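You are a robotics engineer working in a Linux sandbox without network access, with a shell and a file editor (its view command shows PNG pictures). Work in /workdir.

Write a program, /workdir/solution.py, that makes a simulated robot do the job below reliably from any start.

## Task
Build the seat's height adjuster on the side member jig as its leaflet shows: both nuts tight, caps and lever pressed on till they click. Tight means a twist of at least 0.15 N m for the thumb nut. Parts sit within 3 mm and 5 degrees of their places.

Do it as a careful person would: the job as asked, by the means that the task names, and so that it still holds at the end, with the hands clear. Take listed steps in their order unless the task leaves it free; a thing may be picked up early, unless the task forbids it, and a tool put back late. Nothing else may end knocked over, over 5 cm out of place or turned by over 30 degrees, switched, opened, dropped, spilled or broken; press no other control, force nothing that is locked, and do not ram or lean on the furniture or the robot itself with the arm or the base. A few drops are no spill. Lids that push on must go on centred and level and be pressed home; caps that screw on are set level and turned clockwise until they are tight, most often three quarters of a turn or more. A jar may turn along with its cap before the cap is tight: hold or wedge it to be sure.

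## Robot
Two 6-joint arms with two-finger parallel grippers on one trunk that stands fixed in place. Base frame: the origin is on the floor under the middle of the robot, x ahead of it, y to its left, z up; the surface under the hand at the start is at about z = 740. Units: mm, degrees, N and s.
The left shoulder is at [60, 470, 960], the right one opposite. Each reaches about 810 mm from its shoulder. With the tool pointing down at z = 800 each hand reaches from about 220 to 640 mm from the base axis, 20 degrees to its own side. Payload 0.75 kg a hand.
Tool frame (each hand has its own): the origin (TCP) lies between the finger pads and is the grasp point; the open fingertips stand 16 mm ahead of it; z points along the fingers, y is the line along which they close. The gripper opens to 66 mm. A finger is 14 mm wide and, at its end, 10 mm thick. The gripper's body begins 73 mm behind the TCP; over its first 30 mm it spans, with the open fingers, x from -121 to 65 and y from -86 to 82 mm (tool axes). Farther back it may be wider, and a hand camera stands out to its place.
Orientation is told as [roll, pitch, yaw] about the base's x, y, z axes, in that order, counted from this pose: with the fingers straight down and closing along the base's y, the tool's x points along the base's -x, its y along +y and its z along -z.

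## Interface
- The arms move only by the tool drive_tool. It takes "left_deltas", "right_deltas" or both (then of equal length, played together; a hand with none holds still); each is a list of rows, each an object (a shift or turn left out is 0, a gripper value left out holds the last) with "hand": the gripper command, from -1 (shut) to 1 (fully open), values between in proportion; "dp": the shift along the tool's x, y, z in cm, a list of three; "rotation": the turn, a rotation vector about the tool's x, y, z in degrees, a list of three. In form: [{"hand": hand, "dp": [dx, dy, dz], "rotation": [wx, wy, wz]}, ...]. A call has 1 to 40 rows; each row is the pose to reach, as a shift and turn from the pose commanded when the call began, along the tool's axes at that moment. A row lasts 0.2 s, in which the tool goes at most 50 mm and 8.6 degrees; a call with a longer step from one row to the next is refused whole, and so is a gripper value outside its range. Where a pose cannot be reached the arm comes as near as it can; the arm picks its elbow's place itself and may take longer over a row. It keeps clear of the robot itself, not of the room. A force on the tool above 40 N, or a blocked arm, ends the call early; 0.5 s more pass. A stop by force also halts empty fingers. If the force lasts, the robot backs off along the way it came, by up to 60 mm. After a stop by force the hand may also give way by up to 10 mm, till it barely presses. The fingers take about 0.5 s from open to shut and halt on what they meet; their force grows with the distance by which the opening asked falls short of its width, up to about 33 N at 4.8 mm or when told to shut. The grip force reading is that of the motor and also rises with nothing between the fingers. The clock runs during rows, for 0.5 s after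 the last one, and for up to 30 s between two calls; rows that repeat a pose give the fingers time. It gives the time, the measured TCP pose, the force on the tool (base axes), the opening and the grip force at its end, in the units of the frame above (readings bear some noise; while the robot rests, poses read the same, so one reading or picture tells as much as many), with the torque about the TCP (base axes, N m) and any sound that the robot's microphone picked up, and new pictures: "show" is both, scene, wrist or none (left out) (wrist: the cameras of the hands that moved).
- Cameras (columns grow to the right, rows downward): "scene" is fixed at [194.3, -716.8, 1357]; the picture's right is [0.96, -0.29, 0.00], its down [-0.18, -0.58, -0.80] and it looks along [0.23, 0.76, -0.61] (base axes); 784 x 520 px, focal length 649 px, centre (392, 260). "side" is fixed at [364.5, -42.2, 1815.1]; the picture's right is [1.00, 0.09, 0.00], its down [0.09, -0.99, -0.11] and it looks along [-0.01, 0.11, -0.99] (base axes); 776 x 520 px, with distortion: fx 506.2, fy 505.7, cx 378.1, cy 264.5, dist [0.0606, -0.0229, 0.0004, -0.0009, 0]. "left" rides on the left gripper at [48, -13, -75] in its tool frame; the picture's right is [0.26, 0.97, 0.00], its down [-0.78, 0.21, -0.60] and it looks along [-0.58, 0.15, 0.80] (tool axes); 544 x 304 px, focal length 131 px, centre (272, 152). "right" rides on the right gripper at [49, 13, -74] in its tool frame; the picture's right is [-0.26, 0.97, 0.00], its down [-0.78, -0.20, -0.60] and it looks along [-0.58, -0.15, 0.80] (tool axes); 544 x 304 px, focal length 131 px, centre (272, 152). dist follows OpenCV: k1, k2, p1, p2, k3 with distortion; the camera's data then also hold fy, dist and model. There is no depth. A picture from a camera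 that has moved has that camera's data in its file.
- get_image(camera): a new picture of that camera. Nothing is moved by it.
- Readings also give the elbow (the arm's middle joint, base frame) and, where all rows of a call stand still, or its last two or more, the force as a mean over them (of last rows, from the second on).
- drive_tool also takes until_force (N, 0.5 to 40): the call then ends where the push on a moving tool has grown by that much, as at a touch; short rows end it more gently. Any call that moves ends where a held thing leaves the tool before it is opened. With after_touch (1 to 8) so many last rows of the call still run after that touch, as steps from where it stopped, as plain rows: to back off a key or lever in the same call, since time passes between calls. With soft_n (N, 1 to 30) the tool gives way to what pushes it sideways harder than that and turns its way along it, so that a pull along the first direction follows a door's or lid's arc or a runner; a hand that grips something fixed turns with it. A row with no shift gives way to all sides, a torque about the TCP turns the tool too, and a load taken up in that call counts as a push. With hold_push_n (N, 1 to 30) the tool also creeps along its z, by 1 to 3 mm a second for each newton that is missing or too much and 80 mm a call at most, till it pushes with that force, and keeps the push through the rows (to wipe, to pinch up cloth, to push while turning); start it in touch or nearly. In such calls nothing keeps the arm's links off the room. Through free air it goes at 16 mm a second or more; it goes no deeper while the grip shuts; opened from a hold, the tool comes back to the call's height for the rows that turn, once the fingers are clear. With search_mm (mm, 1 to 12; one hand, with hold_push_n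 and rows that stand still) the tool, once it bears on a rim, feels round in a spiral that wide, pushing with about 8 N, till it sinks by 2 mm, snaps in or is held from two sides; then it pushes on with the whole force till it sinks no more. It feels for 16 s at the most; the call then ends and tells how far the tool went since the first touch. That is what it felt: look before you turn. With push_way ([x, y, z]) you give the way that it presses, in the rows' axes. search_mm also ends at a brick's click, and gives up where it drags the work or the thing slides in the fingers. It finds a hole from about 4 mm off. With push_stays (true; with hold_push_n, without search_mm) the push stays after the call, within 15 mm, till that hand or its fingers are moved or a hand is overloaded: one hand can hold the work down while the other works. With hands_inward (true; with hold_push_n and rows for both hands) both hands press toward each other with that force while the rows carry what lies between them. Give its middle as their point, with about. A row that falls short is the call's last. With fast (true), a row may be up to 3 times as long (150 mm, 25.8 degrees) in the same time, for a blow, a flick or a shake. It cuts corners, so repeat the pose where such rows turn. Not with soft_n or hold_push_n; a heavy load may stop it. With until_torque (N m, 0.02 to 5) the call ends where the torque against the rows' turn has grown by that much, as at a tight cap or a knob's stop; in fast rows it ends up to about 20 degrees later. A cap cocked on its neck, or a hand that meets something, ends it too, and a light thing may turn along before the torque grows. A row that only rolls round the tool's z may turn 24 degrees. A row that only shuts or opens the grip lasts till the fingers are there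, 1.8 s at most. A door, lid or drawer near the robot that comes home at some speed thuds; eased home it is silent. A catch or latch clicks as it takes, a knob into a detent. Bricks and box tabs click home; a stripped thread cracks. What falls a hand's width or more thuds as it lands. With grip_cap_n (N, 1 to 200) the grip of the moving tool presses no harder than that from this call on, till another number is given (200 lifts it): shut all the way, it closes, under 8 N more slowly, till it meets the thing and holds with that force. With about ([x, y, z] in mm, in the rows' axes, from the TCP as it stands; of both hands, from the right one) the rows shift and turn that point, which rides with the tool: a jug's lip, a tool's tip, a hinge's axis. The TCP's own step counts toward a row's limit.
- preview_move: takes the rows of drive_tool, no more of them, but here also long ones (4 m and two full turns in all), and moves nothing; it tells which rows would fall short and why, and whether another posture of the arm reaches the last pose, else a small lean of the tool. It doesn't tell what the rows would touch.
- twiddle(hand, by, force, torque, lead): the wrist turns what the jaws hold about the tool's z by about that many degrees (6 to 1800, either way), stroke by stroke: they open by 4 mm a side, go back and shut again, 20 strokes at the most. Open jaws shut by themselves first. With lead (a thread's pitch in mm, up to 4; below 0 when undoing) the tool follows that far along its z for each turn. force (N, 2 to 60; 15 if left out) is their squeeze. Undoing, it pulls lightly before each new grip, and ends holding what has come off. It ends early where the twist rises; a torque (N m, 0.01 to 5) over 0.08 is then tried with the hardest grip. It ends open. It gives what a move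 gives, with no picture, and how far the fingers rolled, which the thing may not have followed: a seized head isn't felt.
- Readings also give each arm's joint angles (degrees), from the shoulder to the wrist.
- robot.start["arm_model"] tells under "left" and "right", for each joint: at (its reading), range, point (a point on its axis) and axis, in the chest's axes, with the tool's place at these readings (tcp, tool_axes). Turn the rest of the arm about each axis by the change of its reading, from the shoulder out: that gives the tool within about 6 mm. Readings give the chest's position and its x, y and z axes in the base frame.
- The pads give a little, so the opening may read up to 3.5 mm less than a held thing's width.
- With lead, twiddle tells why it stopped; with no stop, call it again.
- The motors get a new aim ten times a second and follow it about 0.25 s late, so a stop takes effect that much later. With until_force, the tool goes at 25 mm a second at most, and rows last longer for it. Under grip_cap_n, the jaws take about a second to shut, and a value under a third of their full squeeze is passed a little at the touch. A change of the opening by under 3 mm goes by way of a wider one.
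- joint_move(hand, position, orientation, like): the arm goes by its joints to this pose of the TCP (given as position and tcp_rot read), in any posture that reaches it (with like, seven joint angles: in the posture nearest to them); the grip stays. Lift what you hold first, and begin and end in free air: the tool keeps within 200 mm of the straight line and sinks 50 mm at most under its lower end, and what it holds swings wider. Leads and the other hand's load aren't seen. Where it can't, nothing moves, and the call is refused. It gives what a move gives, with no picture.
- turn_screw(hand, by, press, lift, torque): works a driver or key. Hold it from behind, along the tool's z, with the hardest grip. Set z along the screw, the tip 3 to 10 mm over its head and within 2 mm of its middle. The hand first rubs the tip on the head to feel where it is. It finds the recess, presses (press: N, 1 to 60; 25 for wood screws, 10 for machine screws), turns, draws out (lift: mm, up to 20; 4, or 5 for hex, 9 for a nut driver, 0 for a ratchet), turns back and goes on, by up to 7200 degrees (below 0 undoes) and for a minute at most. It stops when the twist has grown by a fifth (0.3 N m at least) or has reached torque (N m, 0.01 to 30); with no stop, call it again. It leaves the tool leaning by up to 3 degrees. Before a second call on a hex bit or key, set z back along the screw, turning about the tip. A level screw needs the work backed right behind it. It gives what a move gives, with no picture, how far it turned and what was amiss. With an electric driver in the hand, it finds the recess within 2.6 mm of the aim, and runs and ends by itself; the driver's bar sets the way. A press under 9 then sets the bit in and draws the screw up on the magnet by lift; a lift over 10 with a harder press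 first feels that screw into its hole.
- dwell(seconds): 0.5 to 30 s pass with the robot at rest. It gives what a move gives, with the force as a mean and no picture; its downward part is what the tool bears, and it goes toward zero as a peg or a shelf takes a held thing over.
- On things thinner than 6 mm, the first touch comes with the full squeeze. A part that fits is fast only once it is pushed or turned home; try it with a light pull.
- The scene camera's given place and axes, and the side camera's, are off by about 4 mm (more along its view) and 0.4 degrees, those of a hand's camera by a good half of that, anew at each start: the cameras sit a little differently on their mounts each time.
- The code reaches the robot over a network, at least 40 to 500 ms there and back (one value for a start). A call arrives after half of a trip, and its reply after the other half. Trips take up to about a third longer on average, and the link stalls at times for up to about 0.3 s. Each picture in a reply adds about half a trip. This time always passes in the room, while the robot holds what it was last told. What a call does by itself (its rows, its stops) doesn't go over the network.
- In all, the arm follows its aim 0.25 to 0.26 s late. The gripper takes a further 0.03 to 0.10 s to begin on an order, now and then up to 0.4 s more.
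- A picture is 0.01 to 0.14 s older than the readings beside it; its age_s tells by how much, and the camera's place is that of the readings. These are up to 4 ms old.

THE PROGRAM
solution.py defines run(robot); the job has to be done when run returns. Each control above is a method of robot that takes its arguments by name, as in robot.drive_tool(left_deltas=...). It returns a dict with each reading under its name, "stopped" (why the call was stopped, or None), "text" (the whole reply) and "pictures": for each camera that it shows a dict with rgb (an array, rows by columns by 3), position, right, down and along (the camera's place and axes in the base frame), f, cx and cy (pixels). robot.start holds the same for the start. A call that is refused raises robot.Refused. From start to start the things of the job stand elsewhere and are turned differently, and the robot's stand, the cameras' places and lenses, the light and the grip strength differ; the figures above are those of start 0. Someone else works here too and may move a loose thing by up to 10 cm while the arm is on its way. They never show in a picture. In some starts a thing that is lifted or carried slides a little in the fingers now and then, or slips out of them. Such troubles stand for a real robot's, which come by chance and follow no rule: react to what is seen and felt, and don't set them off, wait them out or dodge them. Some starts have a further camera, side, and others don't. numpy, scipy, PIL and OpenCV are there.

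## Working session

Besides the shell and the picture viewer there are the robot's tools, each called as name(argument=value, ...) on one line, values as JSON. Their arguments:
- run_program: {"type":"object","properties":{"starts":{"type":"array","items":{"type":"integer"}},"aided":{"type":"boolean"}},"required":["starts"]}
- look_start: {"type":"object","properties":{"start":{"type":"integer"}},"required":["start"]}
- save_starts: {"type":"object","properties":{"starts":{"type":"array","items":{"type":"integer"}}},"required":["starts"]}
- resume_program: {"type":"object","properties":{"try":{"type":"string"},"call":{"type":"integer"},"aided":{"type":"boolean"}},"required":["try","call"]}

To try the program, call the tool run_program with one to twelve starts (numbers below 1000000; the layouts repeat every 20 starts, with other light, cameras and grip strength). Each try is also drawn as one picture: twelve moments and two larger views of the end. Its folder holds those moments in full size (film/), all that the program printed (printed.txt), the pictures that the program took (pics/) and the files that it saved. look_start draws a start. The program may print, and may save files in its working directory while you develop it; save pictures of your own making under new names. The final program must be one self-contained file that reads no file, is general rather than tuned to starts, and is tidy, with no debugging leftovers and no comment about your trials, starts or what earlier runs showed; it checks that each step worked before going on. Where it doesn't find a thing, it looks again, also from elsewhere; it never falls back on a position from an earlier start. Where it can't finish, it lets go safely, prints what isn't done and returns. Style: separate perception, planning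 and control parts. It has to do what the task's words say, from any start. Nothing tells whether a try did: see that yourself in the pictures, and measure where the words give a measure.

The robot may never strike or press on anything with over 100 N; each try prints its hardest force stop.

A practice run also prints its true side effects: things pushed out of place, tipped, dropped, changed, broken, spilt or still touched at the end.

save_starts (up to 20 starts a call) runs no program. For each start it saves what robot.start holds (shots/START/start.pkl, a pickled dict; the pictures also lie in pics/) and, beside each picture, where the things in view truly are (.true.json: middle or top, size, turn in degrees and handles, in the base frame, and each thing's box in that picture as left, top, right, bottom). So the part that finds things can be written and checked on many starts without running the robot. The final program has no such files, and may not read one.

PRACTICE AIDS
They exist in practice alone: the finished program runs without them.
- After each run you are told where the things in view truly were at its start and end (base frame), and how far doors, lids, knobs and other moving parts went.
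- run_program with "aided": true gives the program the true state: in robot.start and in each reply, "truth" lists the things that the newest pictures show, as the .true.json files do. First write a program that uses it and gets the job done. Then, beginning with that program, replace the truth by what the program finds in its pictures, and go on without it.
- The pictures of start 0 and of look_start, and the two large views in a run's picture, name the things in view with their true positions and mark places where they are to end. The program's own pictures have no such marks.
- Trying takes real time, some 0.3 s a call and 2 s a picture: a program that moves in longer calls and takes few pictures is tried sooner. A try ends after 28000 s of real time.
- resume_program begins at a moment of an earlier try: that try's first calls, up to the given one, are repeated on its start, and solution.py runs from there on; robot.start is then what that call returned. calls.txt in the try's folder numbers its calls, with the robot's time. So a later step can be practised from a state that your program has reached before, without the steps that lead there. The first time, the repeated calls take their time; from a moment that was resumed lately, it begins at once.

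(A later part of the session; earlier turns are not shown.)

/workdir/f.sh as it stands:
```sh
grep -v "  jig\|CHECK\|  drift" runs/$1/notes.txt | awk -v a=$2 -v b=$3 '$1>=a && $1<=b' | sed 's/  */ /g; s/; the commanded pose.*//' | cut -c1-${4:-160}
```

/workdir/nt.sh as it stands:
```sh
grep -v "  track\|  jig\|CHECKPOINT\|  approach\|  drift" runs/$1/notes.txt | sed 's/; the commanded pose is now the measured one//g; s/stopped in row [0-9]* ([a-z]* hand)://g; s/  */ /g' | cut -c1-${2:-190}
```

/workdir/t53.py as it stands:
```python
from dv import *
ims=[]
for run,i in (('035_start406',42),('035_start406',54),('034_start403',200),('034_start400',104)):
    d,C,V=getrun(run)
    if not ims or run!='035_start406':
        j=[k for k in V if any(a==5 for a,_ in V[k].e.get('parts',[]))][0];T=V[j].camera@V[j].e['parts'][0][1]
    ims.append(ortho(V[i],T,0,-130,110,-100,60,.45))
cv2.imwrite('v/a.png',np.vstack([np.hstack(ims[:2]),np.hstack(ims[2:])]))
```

```bash
cd /workdir && time python3 t52.py; python3 t53.py
```

```text
0 [556.  94.] jig [374.  56.] front (np.float64(-0.1), 'l', 0, 0, 485) sect (np.float64(-0.4), 'l', 9, 0, 539) bar (np.float64(2.5), 'l', 18, 0, 561) (np.float64(1.1), 'l', 12, 0, 548) (np.float64(0.7), 'l', 9, 0, 545)
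1 [634. 118.] jig [421. 118.] front (np.float64(2.1), 'l', 9, 0, 571) sect (np.float64(1.6), 'l', 24, 0, 544) bar (np.float64(12.2), 'l', 24, 12, 585) (np.float64(6.4), 'l', 24, 0, 586) (np.float64(3.7), 'l', 24, 0, 564)
2 [554.  82.] jig [375.  60.] front (np.float64(-0.0), 'l', 0, 0, 517) sect (np.float64(-0.3), 'l', 9, 0, 547) bar (np.float64(4.2), 'l', 18, 0, 579) (np.float64(1.6), 'l', 12, 0, 558) (np.float64(0.9), 'l', 12, 0, 545)
3 [598.   9.] jig [417. -35.] front (np.float64(3.0), 'l', 15, 0, 575) sect (np.float64(3.6), 'l', 30, 0, 559) bar (inf,) (np.float64(10.6), 'l', 35, 4, 584) (np.float64(5.9), 'l', 30, 0, 574)
4 [ 604. -166.] jig [ 428. -188.] front (np.float64(10.2), 'l', 40, 0, 583) sect (np.float64(3.8), 'r', 24, 0, 575) bar (np.float64(7.9), 'r', 24, 4, 581) (np.float64(3.0), 'r', 15, 0, 569) (np.float64(6.5), 'r', 6, 8, 573)
5 [553.  70.] jig [370.  55.] front (np.float64(-0.0), 'l', 0, 0, 538) sect (np.float64(-0.1), 'l', 12, 0, 546) bar (np.float64(5.6), 'l', 24, 0, 580) (np.float64(2.2), 'l', 15, 0, 561) (np.float64(1.3), 'l', 12, 0, 554)
6 [572.  81.] jig [379.  59.] front (np.float64(-0.1), 'l', 0, 0, 517) sect (np.float64(0.1), 'l', 12, 0, 551) bar (np.float64(4.8), 'l', 24, 0, 573) (np.float64(2.2), 'l', 18, 0, 556) (np.float64(1.3), 'l', 15, 0, 548)
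7 [618. 150.] jig [423. 112.] front (np.float64(0.2), 'l', 3, 0, 546) sect (np.float64(0.2), 'l', 15, 0, 544) bar (np.float64(7.3), 'l', 24, 4, 578) (np.float64(2.9), 'l', 18, 0, 566) (np.float64(1.7), 'l', 15, 0, 555)
8 [562. 125.] jig [378.  55.] front (np.float64(-0.0), 'l', 0, 0, 521) sect (np.float64(-0.6), 'l', 6, 0, 543) bar (np.float64(3.3), 'l', 18, 0, 570) (np.float64(0.9), 'l', 9, 0, 548) (np.float64(0.6), 'l', 9, 0, 539)
9 [ 570. -118.] jig [ 382. -131.] front (np.float64(5.3), 'l', 24, 0, 577) sect (np.float64(7.2), 'r', 30, 0, 588) bar (np.float64(5.6), 'r', 24, 0, 578) (np.float64(2.4), 'r', 15, 0, 562) (np.float64(6.1), 'r', 12, 4, 582)
10 [553. -22.] jig [373. -39.] front (np.float64(0.6), 'l', 9, 0, 551) sect (np.float64(2.8), 'l', 24, 0, 566) bar (np.float64(11.0), 'r', 35, 4, 586) (np.float64(6.2), 'r', 24, 0, 583) (np.float64(4.5), 'l', 24, 0, 573)
11 [607. 150.] jig [418. 116.] front (np.float64(0.0), 'l', 0, 0, 538) sect (np.float64(-0.1), 'l', 12, 0, 545) bar (np.float64(5.6), 'l', 24, 0, 581) (np.float64(2.1), 'l', 15, 0, 561) (np.float64(1.3), 'l', 12, 0, 554)
12 [554. -51.] jig [ 372. -140.] front (np.float64(0.1), 'l', 6, 0, 540) sect (np.float64(5.8), 'l', 30, 0, 581) bar (np.float64(10.8), 'r', 24, 8, 587) (np.float64(5.2), 'r', 24, 0, 575) (np.float64(5.3), 'l', 30, 0, 569)
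13 [556. 120.] jig [374.  69.] front (np.float64(0.0), 'l', 0, 0, 524) sect (np.float64(-0.6), 'l', 6, 0, 542) bar (np.float64(3.3), 'l', 15, 0, 574) (np.float64(0.8), 'l', 6, 0, 552) (np.float64(0.5), 'l', 6, 0, 546)
14 [630.  76.] jig [425.  15.] front (np.float64(2.6), 'l', 12, 0, 574) sect (np.float64(2.5), 'l', 24, 0, 563) bar (np.float64(15.6), 'l', 35, 12, 588) (np.float64(8.8), 'l', 30, 4, 581) (np.float64(5.0), 'l', 24, 0, 578)
15 [614.  30.] jig [421.  14.] front (np.float64(4.9), 'l', 16, 0, 585) sect (np.float64(3.5), 'l', 30, 0, 559) bar (inf,) (np.float64(11.4), 'l', 30, 8, 585) (np.float64(6.5), 'l', 30, 0, 579)
16 [613.  84.] jig [421.  12.] front (np.float64(0.2), 'l', 6, 0, 542) sect (np.float64(1.6), 'l', 18, 0, 563) bar (np.float64(9.8), 'l', 30, 4, 587) (np.float64(4.9), 'l', 24, 0, 574) (np.float64(3.0), 'l', 24, 0, 553)
17 [ 580. -109.] jig [ 381. -140.] front (np.float64(4.9), 'l', 24, 0, 573) sect (np.float64(9.1), 'r', 30, 4, 588) bar (np.float64(7.9), 'r', 24, 4, 581) (np.float64(3.5), 'r', 18, 0, 570) (np.float64(8.0), 'r', 12, 8, 581)
18 [629.  72.] jig [417.   6.] front (np.float64(1.3), 'l', 12, 0, 559) sect (np.float64(2.6), 'l', 24, 0, 564) bar (np.float64(13.9), 'l', 30, 12, 588) (np.float64(7.8), 'l', 30, 0, 587) (np.float64(4.6), 'l', 24, 0, 575)
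19 [569. -12.] jig [367. -37.] front (np.float64(1.3), 'l', 12, 0, 559) sect (np.float64(3.2), 'l', 24, 0, 570) bar (np.float64(14.6), 'r', 35, 12, 583) (np.float64(8.4), 'l', 35, 0, 583) (np.float64(5.0), 'l', 30, 0, 564)
real	0m31.526s
user	0m29.245s
sys	0m2.363s
```

View /workdir/v/a.png

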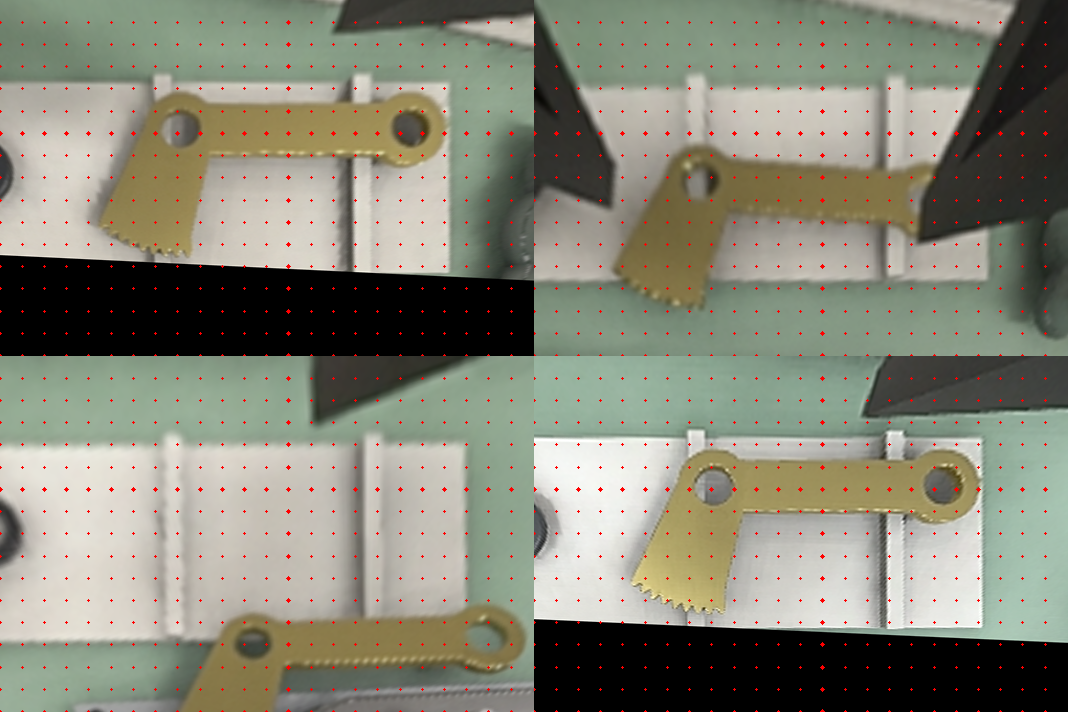

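```bash
cd /workdir && sh f.sh 034_start411 70 135 200 | head -70; cat t47.py; python3 t47.py 034_start411 92 104
```

```text
70 track 69 pivot bush True 0.87 0.39 [ 0.03 -0.01 0.01] [-0.02 -0.18 -0. ] z -0.37 gap 14.1
70 route [451. 377. 26.] [448. 286. 40.] [447. 258. 59.] [446. 227. 65.]
73 track 72 pivot bush True 0.72 0.39 [-0.07 -0.07 0.09] [ 0.04 -0.16 -0. ] z 52.18 gap 14.1
73 miss [-3.25 1.69 25.95 -0.13 0.87 0. ] held [ 0.22 -0.08 19.18]
75 approach 0 [-0.26 0.31 -0.14] 0.41
75 entry [ 0.26 -0.31 22.64]
76 in [-0.22 0. 13.8 ] [ 3. -1.4 4.2]
77 down [ 0.57 -0.35 -0.67] [ 5.4 -2.4 12.4] False
80 SEATED bush on the front pivot False 0.84 [0.25 0.42 0.47] 0.18 176.4
80 toothed link left cost 7.88 tilt 12.0 True [588.67 160.62 752.11] w 35.5 False
82 track 81 toothed link True 0.93 0.73 [-0.1 -0.09 0.22] [ 0.02 -0.06 0.01] z 12.51 gap 65.9
84 track 83 toothed link True 0.88 0.31 [-0. 0.06 -0.57] [ 0.01 -0.07 -0.08] z 11.94 gap 50.9
86 approach 0 [ 0.97 -0.59 0.39] 1.13
88 track 87 toothed link True 0.95 0.19 [ 0.76 -0.13 -0.06] [-0.1 -0.45 -0.91] z 11.88 gap 35.7
88 route [585. 207. 25.] [537. 180. 55.] [517. 170. 74.] [464. 147. 74.]
90 track 89 toothed link True 0.95 0.19 [ 0.17 -0.17 -0.01] [ 0.02 -0. -0.27] z 41.98 gap 35.7
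94 toothed link left cost 2.56 tilt 9.0 False [430.28 113.53 766. ] w 22.0 False
96 track 95 toothed link True 0.97 0.53 [-1.46 1.11 -0.31] [-0.05 -0.02 1.81] z 25.69 gap 65.7
98 track 97 toothed link True 0.88 0.56 [ 0.37 0.54 -0.25] [-0.12 0. 0.02] z 25.44 gap 33.5
99 TROUBLE the left arm was stopped: stopped (left hand): the force on the tool passed its limit at 40 N (the readings are from after the stop)
102 toothed link left cost 2.67 tilt 6.0 False [431.63 112.93 765.49] w 22.0 False
104 track 103 toothed link True 0.96 0.38 [-0.43 -0.63 -0.15] [-0.05 0. -0.04] z 25.29 gap 66.1
106 track 105 toothed link True 0.89 0.46 [ 0.01 0.72 -0.01] [-0.08 0.01 0.1 ] z 25.28 gap 33.6
108 TROUBLE the left arm was stopped: stopped (left hand): the force on the tool passed its limit at 40 N (the readings are from after the stop)
111 toothed link left cost 2.67 tilt 9.0 False [431.96 113.17 765.37] w 22.0 False
113 track 112 toothed link True 0.99 0.37 [-0.1 -0.75 -0.1 ] [-0.09 -0.02 -0.14] z 25.18 gap 66.2
115 track 114 toothed link True 0.95 0.44 [ 0.05 0.81 -0.15] [-0.15 0.02 0.07] z 25.03 gap 33.8
117 TROUBLE the left arm was stopped: stopped (left hand): the force on the tool passed its limit at 47 N (the readings are from after the stop)
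120 toothed link left cost 4.27 tilt 9.0 False [432.07 113.18 765.2 ] w 22.0 False
122 track 121 toothed link True 0.99 0.38 [-0.12 -1.07 -0.08] [-0.11 0.01 -0.13] z 24.96 gap 66.0
124 track 123 toothed link True 0.9 0.47 [0.28 1.01 0.02] [-0.17 0.01 0.13] z 24.97 gap 33.5
125 TROUBLE the left arm was stopped: stopped (left hand): the force on the tool passed its limit at 40 N (the readings are from after the stop)
128 toothed link left cost 14.03 tilt 7.74 True [431.92 113.09 765.23] w 35.5 False
130 track 129 toothed link True 0.88 0.72 [ 0.91 -0.49 0.34] [ 0.06 -0.24 0.04] z 25.32 gap 66.1
132 track 131 toothed link True 0.93 0.28 [-0.1 0.15 0.51] [ 0.07 0.04 -0.07] z 25.83 gap 49.9
134 approach 0 [-0.28 -0.56 0.07] 0.63
from dv import *
d,C,V=getrun(sys.argv[1]);L=d['log'];print('jig',C.jig[:3,3])
for i in range(int(sys.argv[2]),int(sys.argv[3])):
    e=L[i]
    if e['kind']!='call':continue
    r=e['reply'];side=e['args'].get('hand') or ('left' if 'left_deltas' in e['args'] else 'right');K=C.kinematics[side];q=K.joints(read_pose(r,side));T=C.tool(side,q)
    print(i,e['control'],side,len(e['args'].get(side+'_deltas',[])),'pinch',carry(T,PINCH).round(),'z',T[:3,2],'x',T[:3,0],'q',(q/DEG).round(),'F',r[side+'_wrist_force'],r[side+'_ft_torque'],'gap',r[side+'_finger_gap'],r['stopped'] and r['stopped'][:60],r.get('heard'))
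jig [417.43 111.49 739.91]
92 drive_tool left 1 pinch [463. 148. 767.] z [ 0.1  -0.17 -0.98] x [-0.48  0.86 -0.2 ] q [-37.  50.  77.  -7.  42.  30.] F [3.3, -3.4, 4.1] [0.11, 0.26, -0.07] gap 43.9 None None
93 drive_tool left 3 pinch [462. 149. 783.] z [ 0.1  -0.17 -0.98] x [-0.48  0.86 -0.2 ] q [-37.  48.  76.  -7.  44.  30.] F [-2.1, 0.3, -5.4] [-0.06, -0.19, -0.01] gap 43.8 None None
94 drive_tool left 29 pinch [471. 130. 831.] z [ 0.11  0.11 -0.99] x [-0.7  -0.7  -0.15] q [-43.  54.  55.   9.  70. -89.] F [-8.7, 8.5, 0.5] [-0.02, -0.07, -0.07] gap 65.7 None None
96 drive_tool left 5 pinch [461. 115. 803.] z [ 0.13  0.11 -0.99] x [-0.66 -0.74 -0.17] q [-45.  56.  57.  10.  66. -95.] F [-10.0, 12.8, 30.2] [-0.1, -0.47, 0.18] gap 33.5 None None
98 joint_move left 0 pinch [460. 114. 804.] z [ 0.13  0.11 -0.99] x [-0.65 -0.74 -0.17] q [-45.  56.  56.  10.  66. -96.] F [2.7, -3.8, 3.7] [0.17, 0.05, -0.01] gap 36.2 stopped (left hand): the force on the tool passed its limit  None
99 drive_tool left 1 pinch [460. 114. 804.] z [ 0.13  0.11 -0.99] x [-0.65 -0.74 -0.17] q [-45.  56.  57.  10.  66. -96.] F [0.4, -1.3, 0.8] [0.18, 0.12, 0.01] gap 45.4 None None
100 drive_tool left 5 pinch [459. 115. 828.] z [ 0.13  0.11 -0.99] x [-0.66 -0.73 -0.17] q [-45.  54.  55.  10.  69. -95.] F [-1.6, 1.9, -5.5] [-0.12, -0.18, -0.02] gap 45.4 None None
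101 joint_move left 0 pinch [460. 115. 832.] z [ 0.13  0.11 -0.99] x [-0.66 -0.74 -0.17] q [-45.  54.  55.  10.  70. -95.] F [0.7, -0.5, -4.5] [0.06, -0.06, 0.03] gap 45.4 None None
102 drive_tool left 4 pinch [473. 132. 831.] z [ 0.07  0.08 -0.99] x [-0.68 -0.73 -0.1 ] q [-42.  54.  54.   6.  71. -88.] F [-11.7, 10.5, 0.1] [-0.13, -0.2, -0.02] gap 66.1 None None
```

```bash
cd /workdir && sh nt.sh 034_start416 170 | grep -n "cost\|TROUBLE" | head -40; sh nt.sh 034_start404 170 | grep -n "cost\|TROUBLE" | head -40
```

```text
1:40 bush on the rear pivot left cost 5.61 tilt 30.0 False [304.83 202.99 740.01] w 16.0 False
9:62 bush on the front pivot left cost 0.44 tilt 0.0 False [311.34 125.57 739.96] w 16.0 False
17:80 toothed link left cost 10.36 tilt 18.0 True [593.82 90.1 752.29] w 35.5 False
19:94 toothed link right cost 3.09 tilt 18.0 False [443.67 27.43 766. ] w 22.0 False
20:119 TROUBLE the right hand did not get to its place 241.2
21:122 toothed link right cost 3.11 tilt 18.0 False [444.27 27.34 765.79] w 22.0 False
31:151 front link left cost 0.21 tilt 3.0 False [569.23 268.48 751.57] w 22.0 False
41:177 cap on the rear pivot left cost 5.6 tilt 30.0 False [430.68 223.02 739.81] w 24.0 False
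49:202 cap on the front pivot left cost 0.4 tilt 0.0 False [322.75 293.66 739.7 ] w 24.0 False
58:223 cap on the rear rail pin left cost 4.03 tilt 24.0 False [409.64 327.37 739.72] w 24.0 False
67:251 cap on the front rail pin left cost 0.4 tilt 0.0 False [359.61 242.33 739.79] w 24.0 False
75:271 ratchet unit right cost 9.61 tilt 12.0 False [ 573.83 -200.16 739.87] w 8.0 False
82:296 nut on the far stud left cost 6.75 tilt 15.0 False [288.44 -53.33 739.94] w 21.5 False
114:388 nut on the near stud right cost 2.91 tilt 9.0 False [ 302.54 -215.31 739.97] w 21.5 False
146:488 lever right cost 5.16 tilt 24.0 False [ 433.16 -327.65 740.14] w 19.0 False
153:514 hub cap right cost 2.41 tilt 15.0 False [ 337.54 -332.53 739.81] w 26.0 False
1:40 bush on the rear pivot right cost 0.37 tilt 0.0 False [315.79 -21.24 739.99] w 16.0 False
2:56 TROUBLE the fingers missed the pivot bush 145.4
3:58 bush on the rear pivot right cost 0.37 tilt 0.0 False [314.31 -20.76 739.28] w 16.0 False
4:65 TROUBLE the pivot bush is not where it was 165.0
5:69 bush on the rear pivot right cost 0.62 tilt 0.0 False [315.82 -16.19 740. ] w 16.0 False
6:81 TROUBLE the fingers missed the pivot bush 198.6
7:83 bush on the rear pivot right cost 0.53 tilt 0.0 False [315.91 -15.87 740.2 ] w 16.0 False
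8:104 TROUBLE the fingers missed the pivot bush 238.3
9:106 bush on the rear pivot right cost 0.92 tilt 9.0 False [316.28 -16.59 739.33] w 16.0 False
16:124 bush on the front pivot left cost 5.81 tilt 30.0 False [346.6 143.75 740.11] w 16.0 False
23:166 toothed link right cost 8.63 tilt 12.02 False [ 586.74 -161.93 752.13] w 22.0 False
33:204 front link left cost 18.85 tilt 44.0 True [572.5 21.82 751.71] w 22.0 False
34:231 TROUBLE the front link is not where it was 479.0
35:235 front link left cost 19.08 tilt 44.0 True [573.18 15.9 751.71] w 22.0 False
37:267 front link right cost 0.23 tilt 0.0 False [ 432.79 -145.64 766. ] w 22.0 False
50:319 cap on the rear pivot right cost 1.31 tilt 12.0 False [366.89 37.52 739.84] w 24.0 False
58:343 cap on the front pivot right cost 2.64 tilt 18.0 False [326.02 96.48 739.79] w 24.0 False
71:382 cap on the rear rail pin left cost 6.24 tilt 0.0 True [398.67 130.5 739.79] w 24.0 False
72:387 TROUBLE the retaining cap is not where it was 767.4
73:391 cap on the rear rail pin left cost 6.22 tilt 0.0 True [437.06 90.21 739.83] w 24.0 False
75:405 cap on the rear rail pin right cost 0.44 tilt 3.0 False [324.88 0.02 740. ] w 24.0 False
83:427 cap on the front rail pin left cost 6.11 tilt 30.0 False [528.35 149.08 739.81] w 24.0 False
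92:474 ratchet unit right cost 2.18 tilt 3.0 False [ 586.85 -349.61 739.94] w 53.0 False
99:503 nut on the far stud right cost 0.5 tilt 0.0 False [ 358.94 -373.79 739.93] w 21.5 False
131:588 nut on the near stud right cost 0.54 tilt 0.0 False [ 308.17 -106.28 739.98] w 21.5 False
163:675 lever right cost 0.66 tilt 0.0 False [ 468.92 -499.41 739.87] w 19.0 False
170:702 hub cap right cost 0.65 tilt 0.0 False [ 420. -394.38 739.84] w 26.0 False
```

```bash
cd /workdir && sh f.sh 034_start404 40 124 170; python3 t47.py 034_start404 44 57 | cut -c1-230
```

```text
40 bush on the rear pivot right cost 0.37 tilt 0.0 False [315.79 -21.24 739.99] w 16.0 False
46 track 45 pivot bush True 0.82 0.91 [-1.3 0.83 -0.05] [-0. 0.01 -0. ] z -0.06 gap 65.9
48 track 47 pivot bush True 0.94 0.9 [-0.18 -0.35 -0.66] [ 0. -0.01 -0. ] z -0.72 gap 31.0
50 approach 0 [-0.22 -0.21 -1.04] 0.3
52 approach 1 [-0.22 -1.88 -1.82] 1.9
54 approach 2 [0.24 1.77 0.95] 1.79
56 TROUBLE the fingers missed the pivot bush 145.4
58 bush on the rear pivot right cost 0.37 tilt 0.0 False [314.31 -20.76 739.28] w 16.0 False
62 track 61 pivot bush True 0.48 0.91 [0.43 0.8 0.06] [ 0.01 -0. 0. ] z -0.66 gap 66.2
65 track 64 pivot bush False 0.37 0.9 [-0.12 0.39 0.77] [-0.02 -0. 0. ] z 0.11 gap 31.1
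65 TROUBLE the pivot bush is not where it was 165.0
69 bush on the rear pivot right cost 0.62 tilt 0.0 False [315.82 -16.19 740. ] w 16.0 False
71 track 70 pivot bush True 0.8 0.9 [-0.18 0.48 0.01] [-0.01 0.01 0. ] z 0.01 gap 66.0
73 track 72 pivot bush True 0.89 0.89 [ 0.26 -0.16 0.19] [-0.02 -0. 0. ] z 0.2 gap 30.9
75 approach 0 [1.62 1.32 1. ] 2.1
77 approach 1 [-1.18 -2.06 -1.97] 2.37
79 approach 2 [-0.24 1.06 0.71] 1.09
81 TROUBLE the fingers missed the pivot bush 198.6
83 bush on the rear pivot right cost 0.53 tilt 0.0 False [315.91 -15.87 740.2 ] w 16.0 False
88 track 87 pivot bush True 0.88 0.91 [ 0.55 -0.36 -0.09] [0.01 0.03 0. ] z 0.11 gap 66.1
94 track 93 pivot bush True 0.91 0.9 [-0.18 -0.36 -0.77] [-0.01 -0. 0. ] z -0.67 gap 30.8
96 approach 0 [0.49 1.46 0.55] 1.54
98 approach 1 [-1.14 -2.65 -2.71] 2.88
100 approach 2 [0.95 1.79 1.14] 2.03
102 approach 3 [-0.2 -0.85 -0.84] 0.88
104 TROUBLE the fingers missed the pivot bush 238.3
106 bush on the rear pivot right cost 0.92 tilt 9.0 False [316.28 -16.59 739.33] w 16.0 False
108 track 107 pivot bush True 0.8 0.91 [0.02 0.5 0.05] [-0.01 0. 0. ] z -0.62 gap 65.9
110 track 109 pivot bush True 0.9 0.86 [-0. -0.07 0.2 ] [ 0.01 -0.02 0. ] z -0.42 gap 31.1
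112 approach 0 [-0.49 0.18 -0.43] 0.52
114 track 113 pivot bush True 0.85 0.4 [0.02 0.02 0.21] [-0. -0.74 -0. ] z -0.21 gap 14.8
114 route [318. -16. 30.] [326. -31. 42.] [352. -82. 63.] [ 376. -130. 60.] [ 397. -172. 82.] [ 420. -219. 82.] [ 441. -262. 63.] [ 448. -277. 66.]
117 track 116 pivot bush True 0.71 0.38 [-0.05 -0.03 0.2 ] [ 0.07 -0.12 0. ] z 54.21 gap 14.0
117 miss [-1.3 -0.66 27.97 0.22 0.06 -0. ] held [ 2.73 -0.02 20.47]
119 approach 0 [-0.12 -0.44 -0.02] 0.46
119 entry [ 0.12 0.44 22.52]
120 in [-0.23 -0.13 14.44] [4.4 0.3 4.2]
121 down [ 0.39 0.43 -0.49] [ 1.1 -0.3 7.3] False
124 SEATED bush on the rear pivot False 0.83 [-0.46 -0.21 0.35] 0.71 274.6
124 bush on the front pivot left cost 5.81 tilt 30.0 False [346.6 143.75 740.11] w 16.0 False
jig [ 418.36 -191.97  740.01]
44 dwell right 0 pinch [324.   9. 832.] z [ 0.01  0.   -1.  ] x [-0.26 -0.97 -0.  ] q [ 62.  58.  47.   0.  74. -17.] F [-4.1, -7.2, 1.1] [0.09, 0.0, -0.09] gap 65.9 None None
46 drive_tool right 6 pinch [314. -21. 757.] z [-0.  0. -1.] x [-0.26 -0.97 -0.  ] q [ 61.  58.  62.   1.  59. -18.] F [1.3, 3.6, 2.8] [-0.27, 0.08, 0.02] gap 31.0 None None
48 joint_move right 0 pinch [315. -22. 750.] z [-0. -0. -1.] x [-0.26 -0.97  0.  ] q [ 61.  59.  62.   1.  59. -18.] F [-6.0, -11.2, 3.7] [-0.14, 0.2, 0.04] gap 31.0 None None
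49 joint_move right 0 pinch [315. -21. 744.] z [ 0.  0. -1.] x [-0.26 -0.97 -0.  ] q [ 61.  59.  62.   0.  57. -18.] F [2.3, 2.9, 3.2] [-0.23, 0.13, 0.0] gap 31.0 None None
50 joint_move right 0 pinch [313. -22. 747.] z [-0.   -0.01 -1.  ] x [-0.26 -0.97  0.01] q [ 61.  59.  62.   0.  58. -18.] F [2.5, 4.2, -5.3] [0.07, -0.05, 0.01] gap 31.0 None None
51 joint_move right 0 pinch [315. -19. 745.] z [ 0.01  0.01 -1.  ] x [-0.26 -0.97 -0.01] q [ 61.  59.  62.   0.  57. -18.] F [-1.7, -2.4, 3.4] [-0.23, 0.06, 0.03] gap 31.0 None None
52 joint_move right 0 pinch [315. -21. 748.] z [ 0. -0. -1.] x [-0.26 -0.97  0.  ] q [ 61.  59.  62.   0.  58. -18.] F [5.6, 10.7, -6.4] [0.21, -0.15, 0.0] gap 31.0 None None
53 joint_move right 0 pinch [314. -23. 742.] z [-0. -0. -1.] x [-0.26 -0.97  0.  ] q [ 61.  59.  63.   0.  57. -18.] F [0.3, -0.1, 3.6] [-0.2, 0.16, -0.04] gap 31.0 None None
54 drive_tool right 1 pinch [315. -22. 741.] z [-0. -0. -1.] x [-0.26 -0.97  0.  ] q [ 61.  60.  63.   0.  57. -18.] F [-0.8, -1.4, 3.2] [-0.11, 0.12, -0.01] gap 21.9 None None
55 drive_tool right 1 pinch [314. -22. 741.] z [-0. -0. -1.] x [-0.26 -0.96  0.  ] q [ 61.  60.  63.   0.  57. -18.] F [1.0, 1.6, 5.2] [-0.11, 0.05, -0.02] gap 21.3 None None
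56 drive_tool right 1 pinch [314. -23. 740.] z [-0. -0. -1.] x [-0.26 -0.97  0.  ] q [ 61.  60.  63.   0.  57. -18.] F [0.4, 1.5, 4.6] [-0.11, 0.03, 0.01] gap 30.0 None None
```

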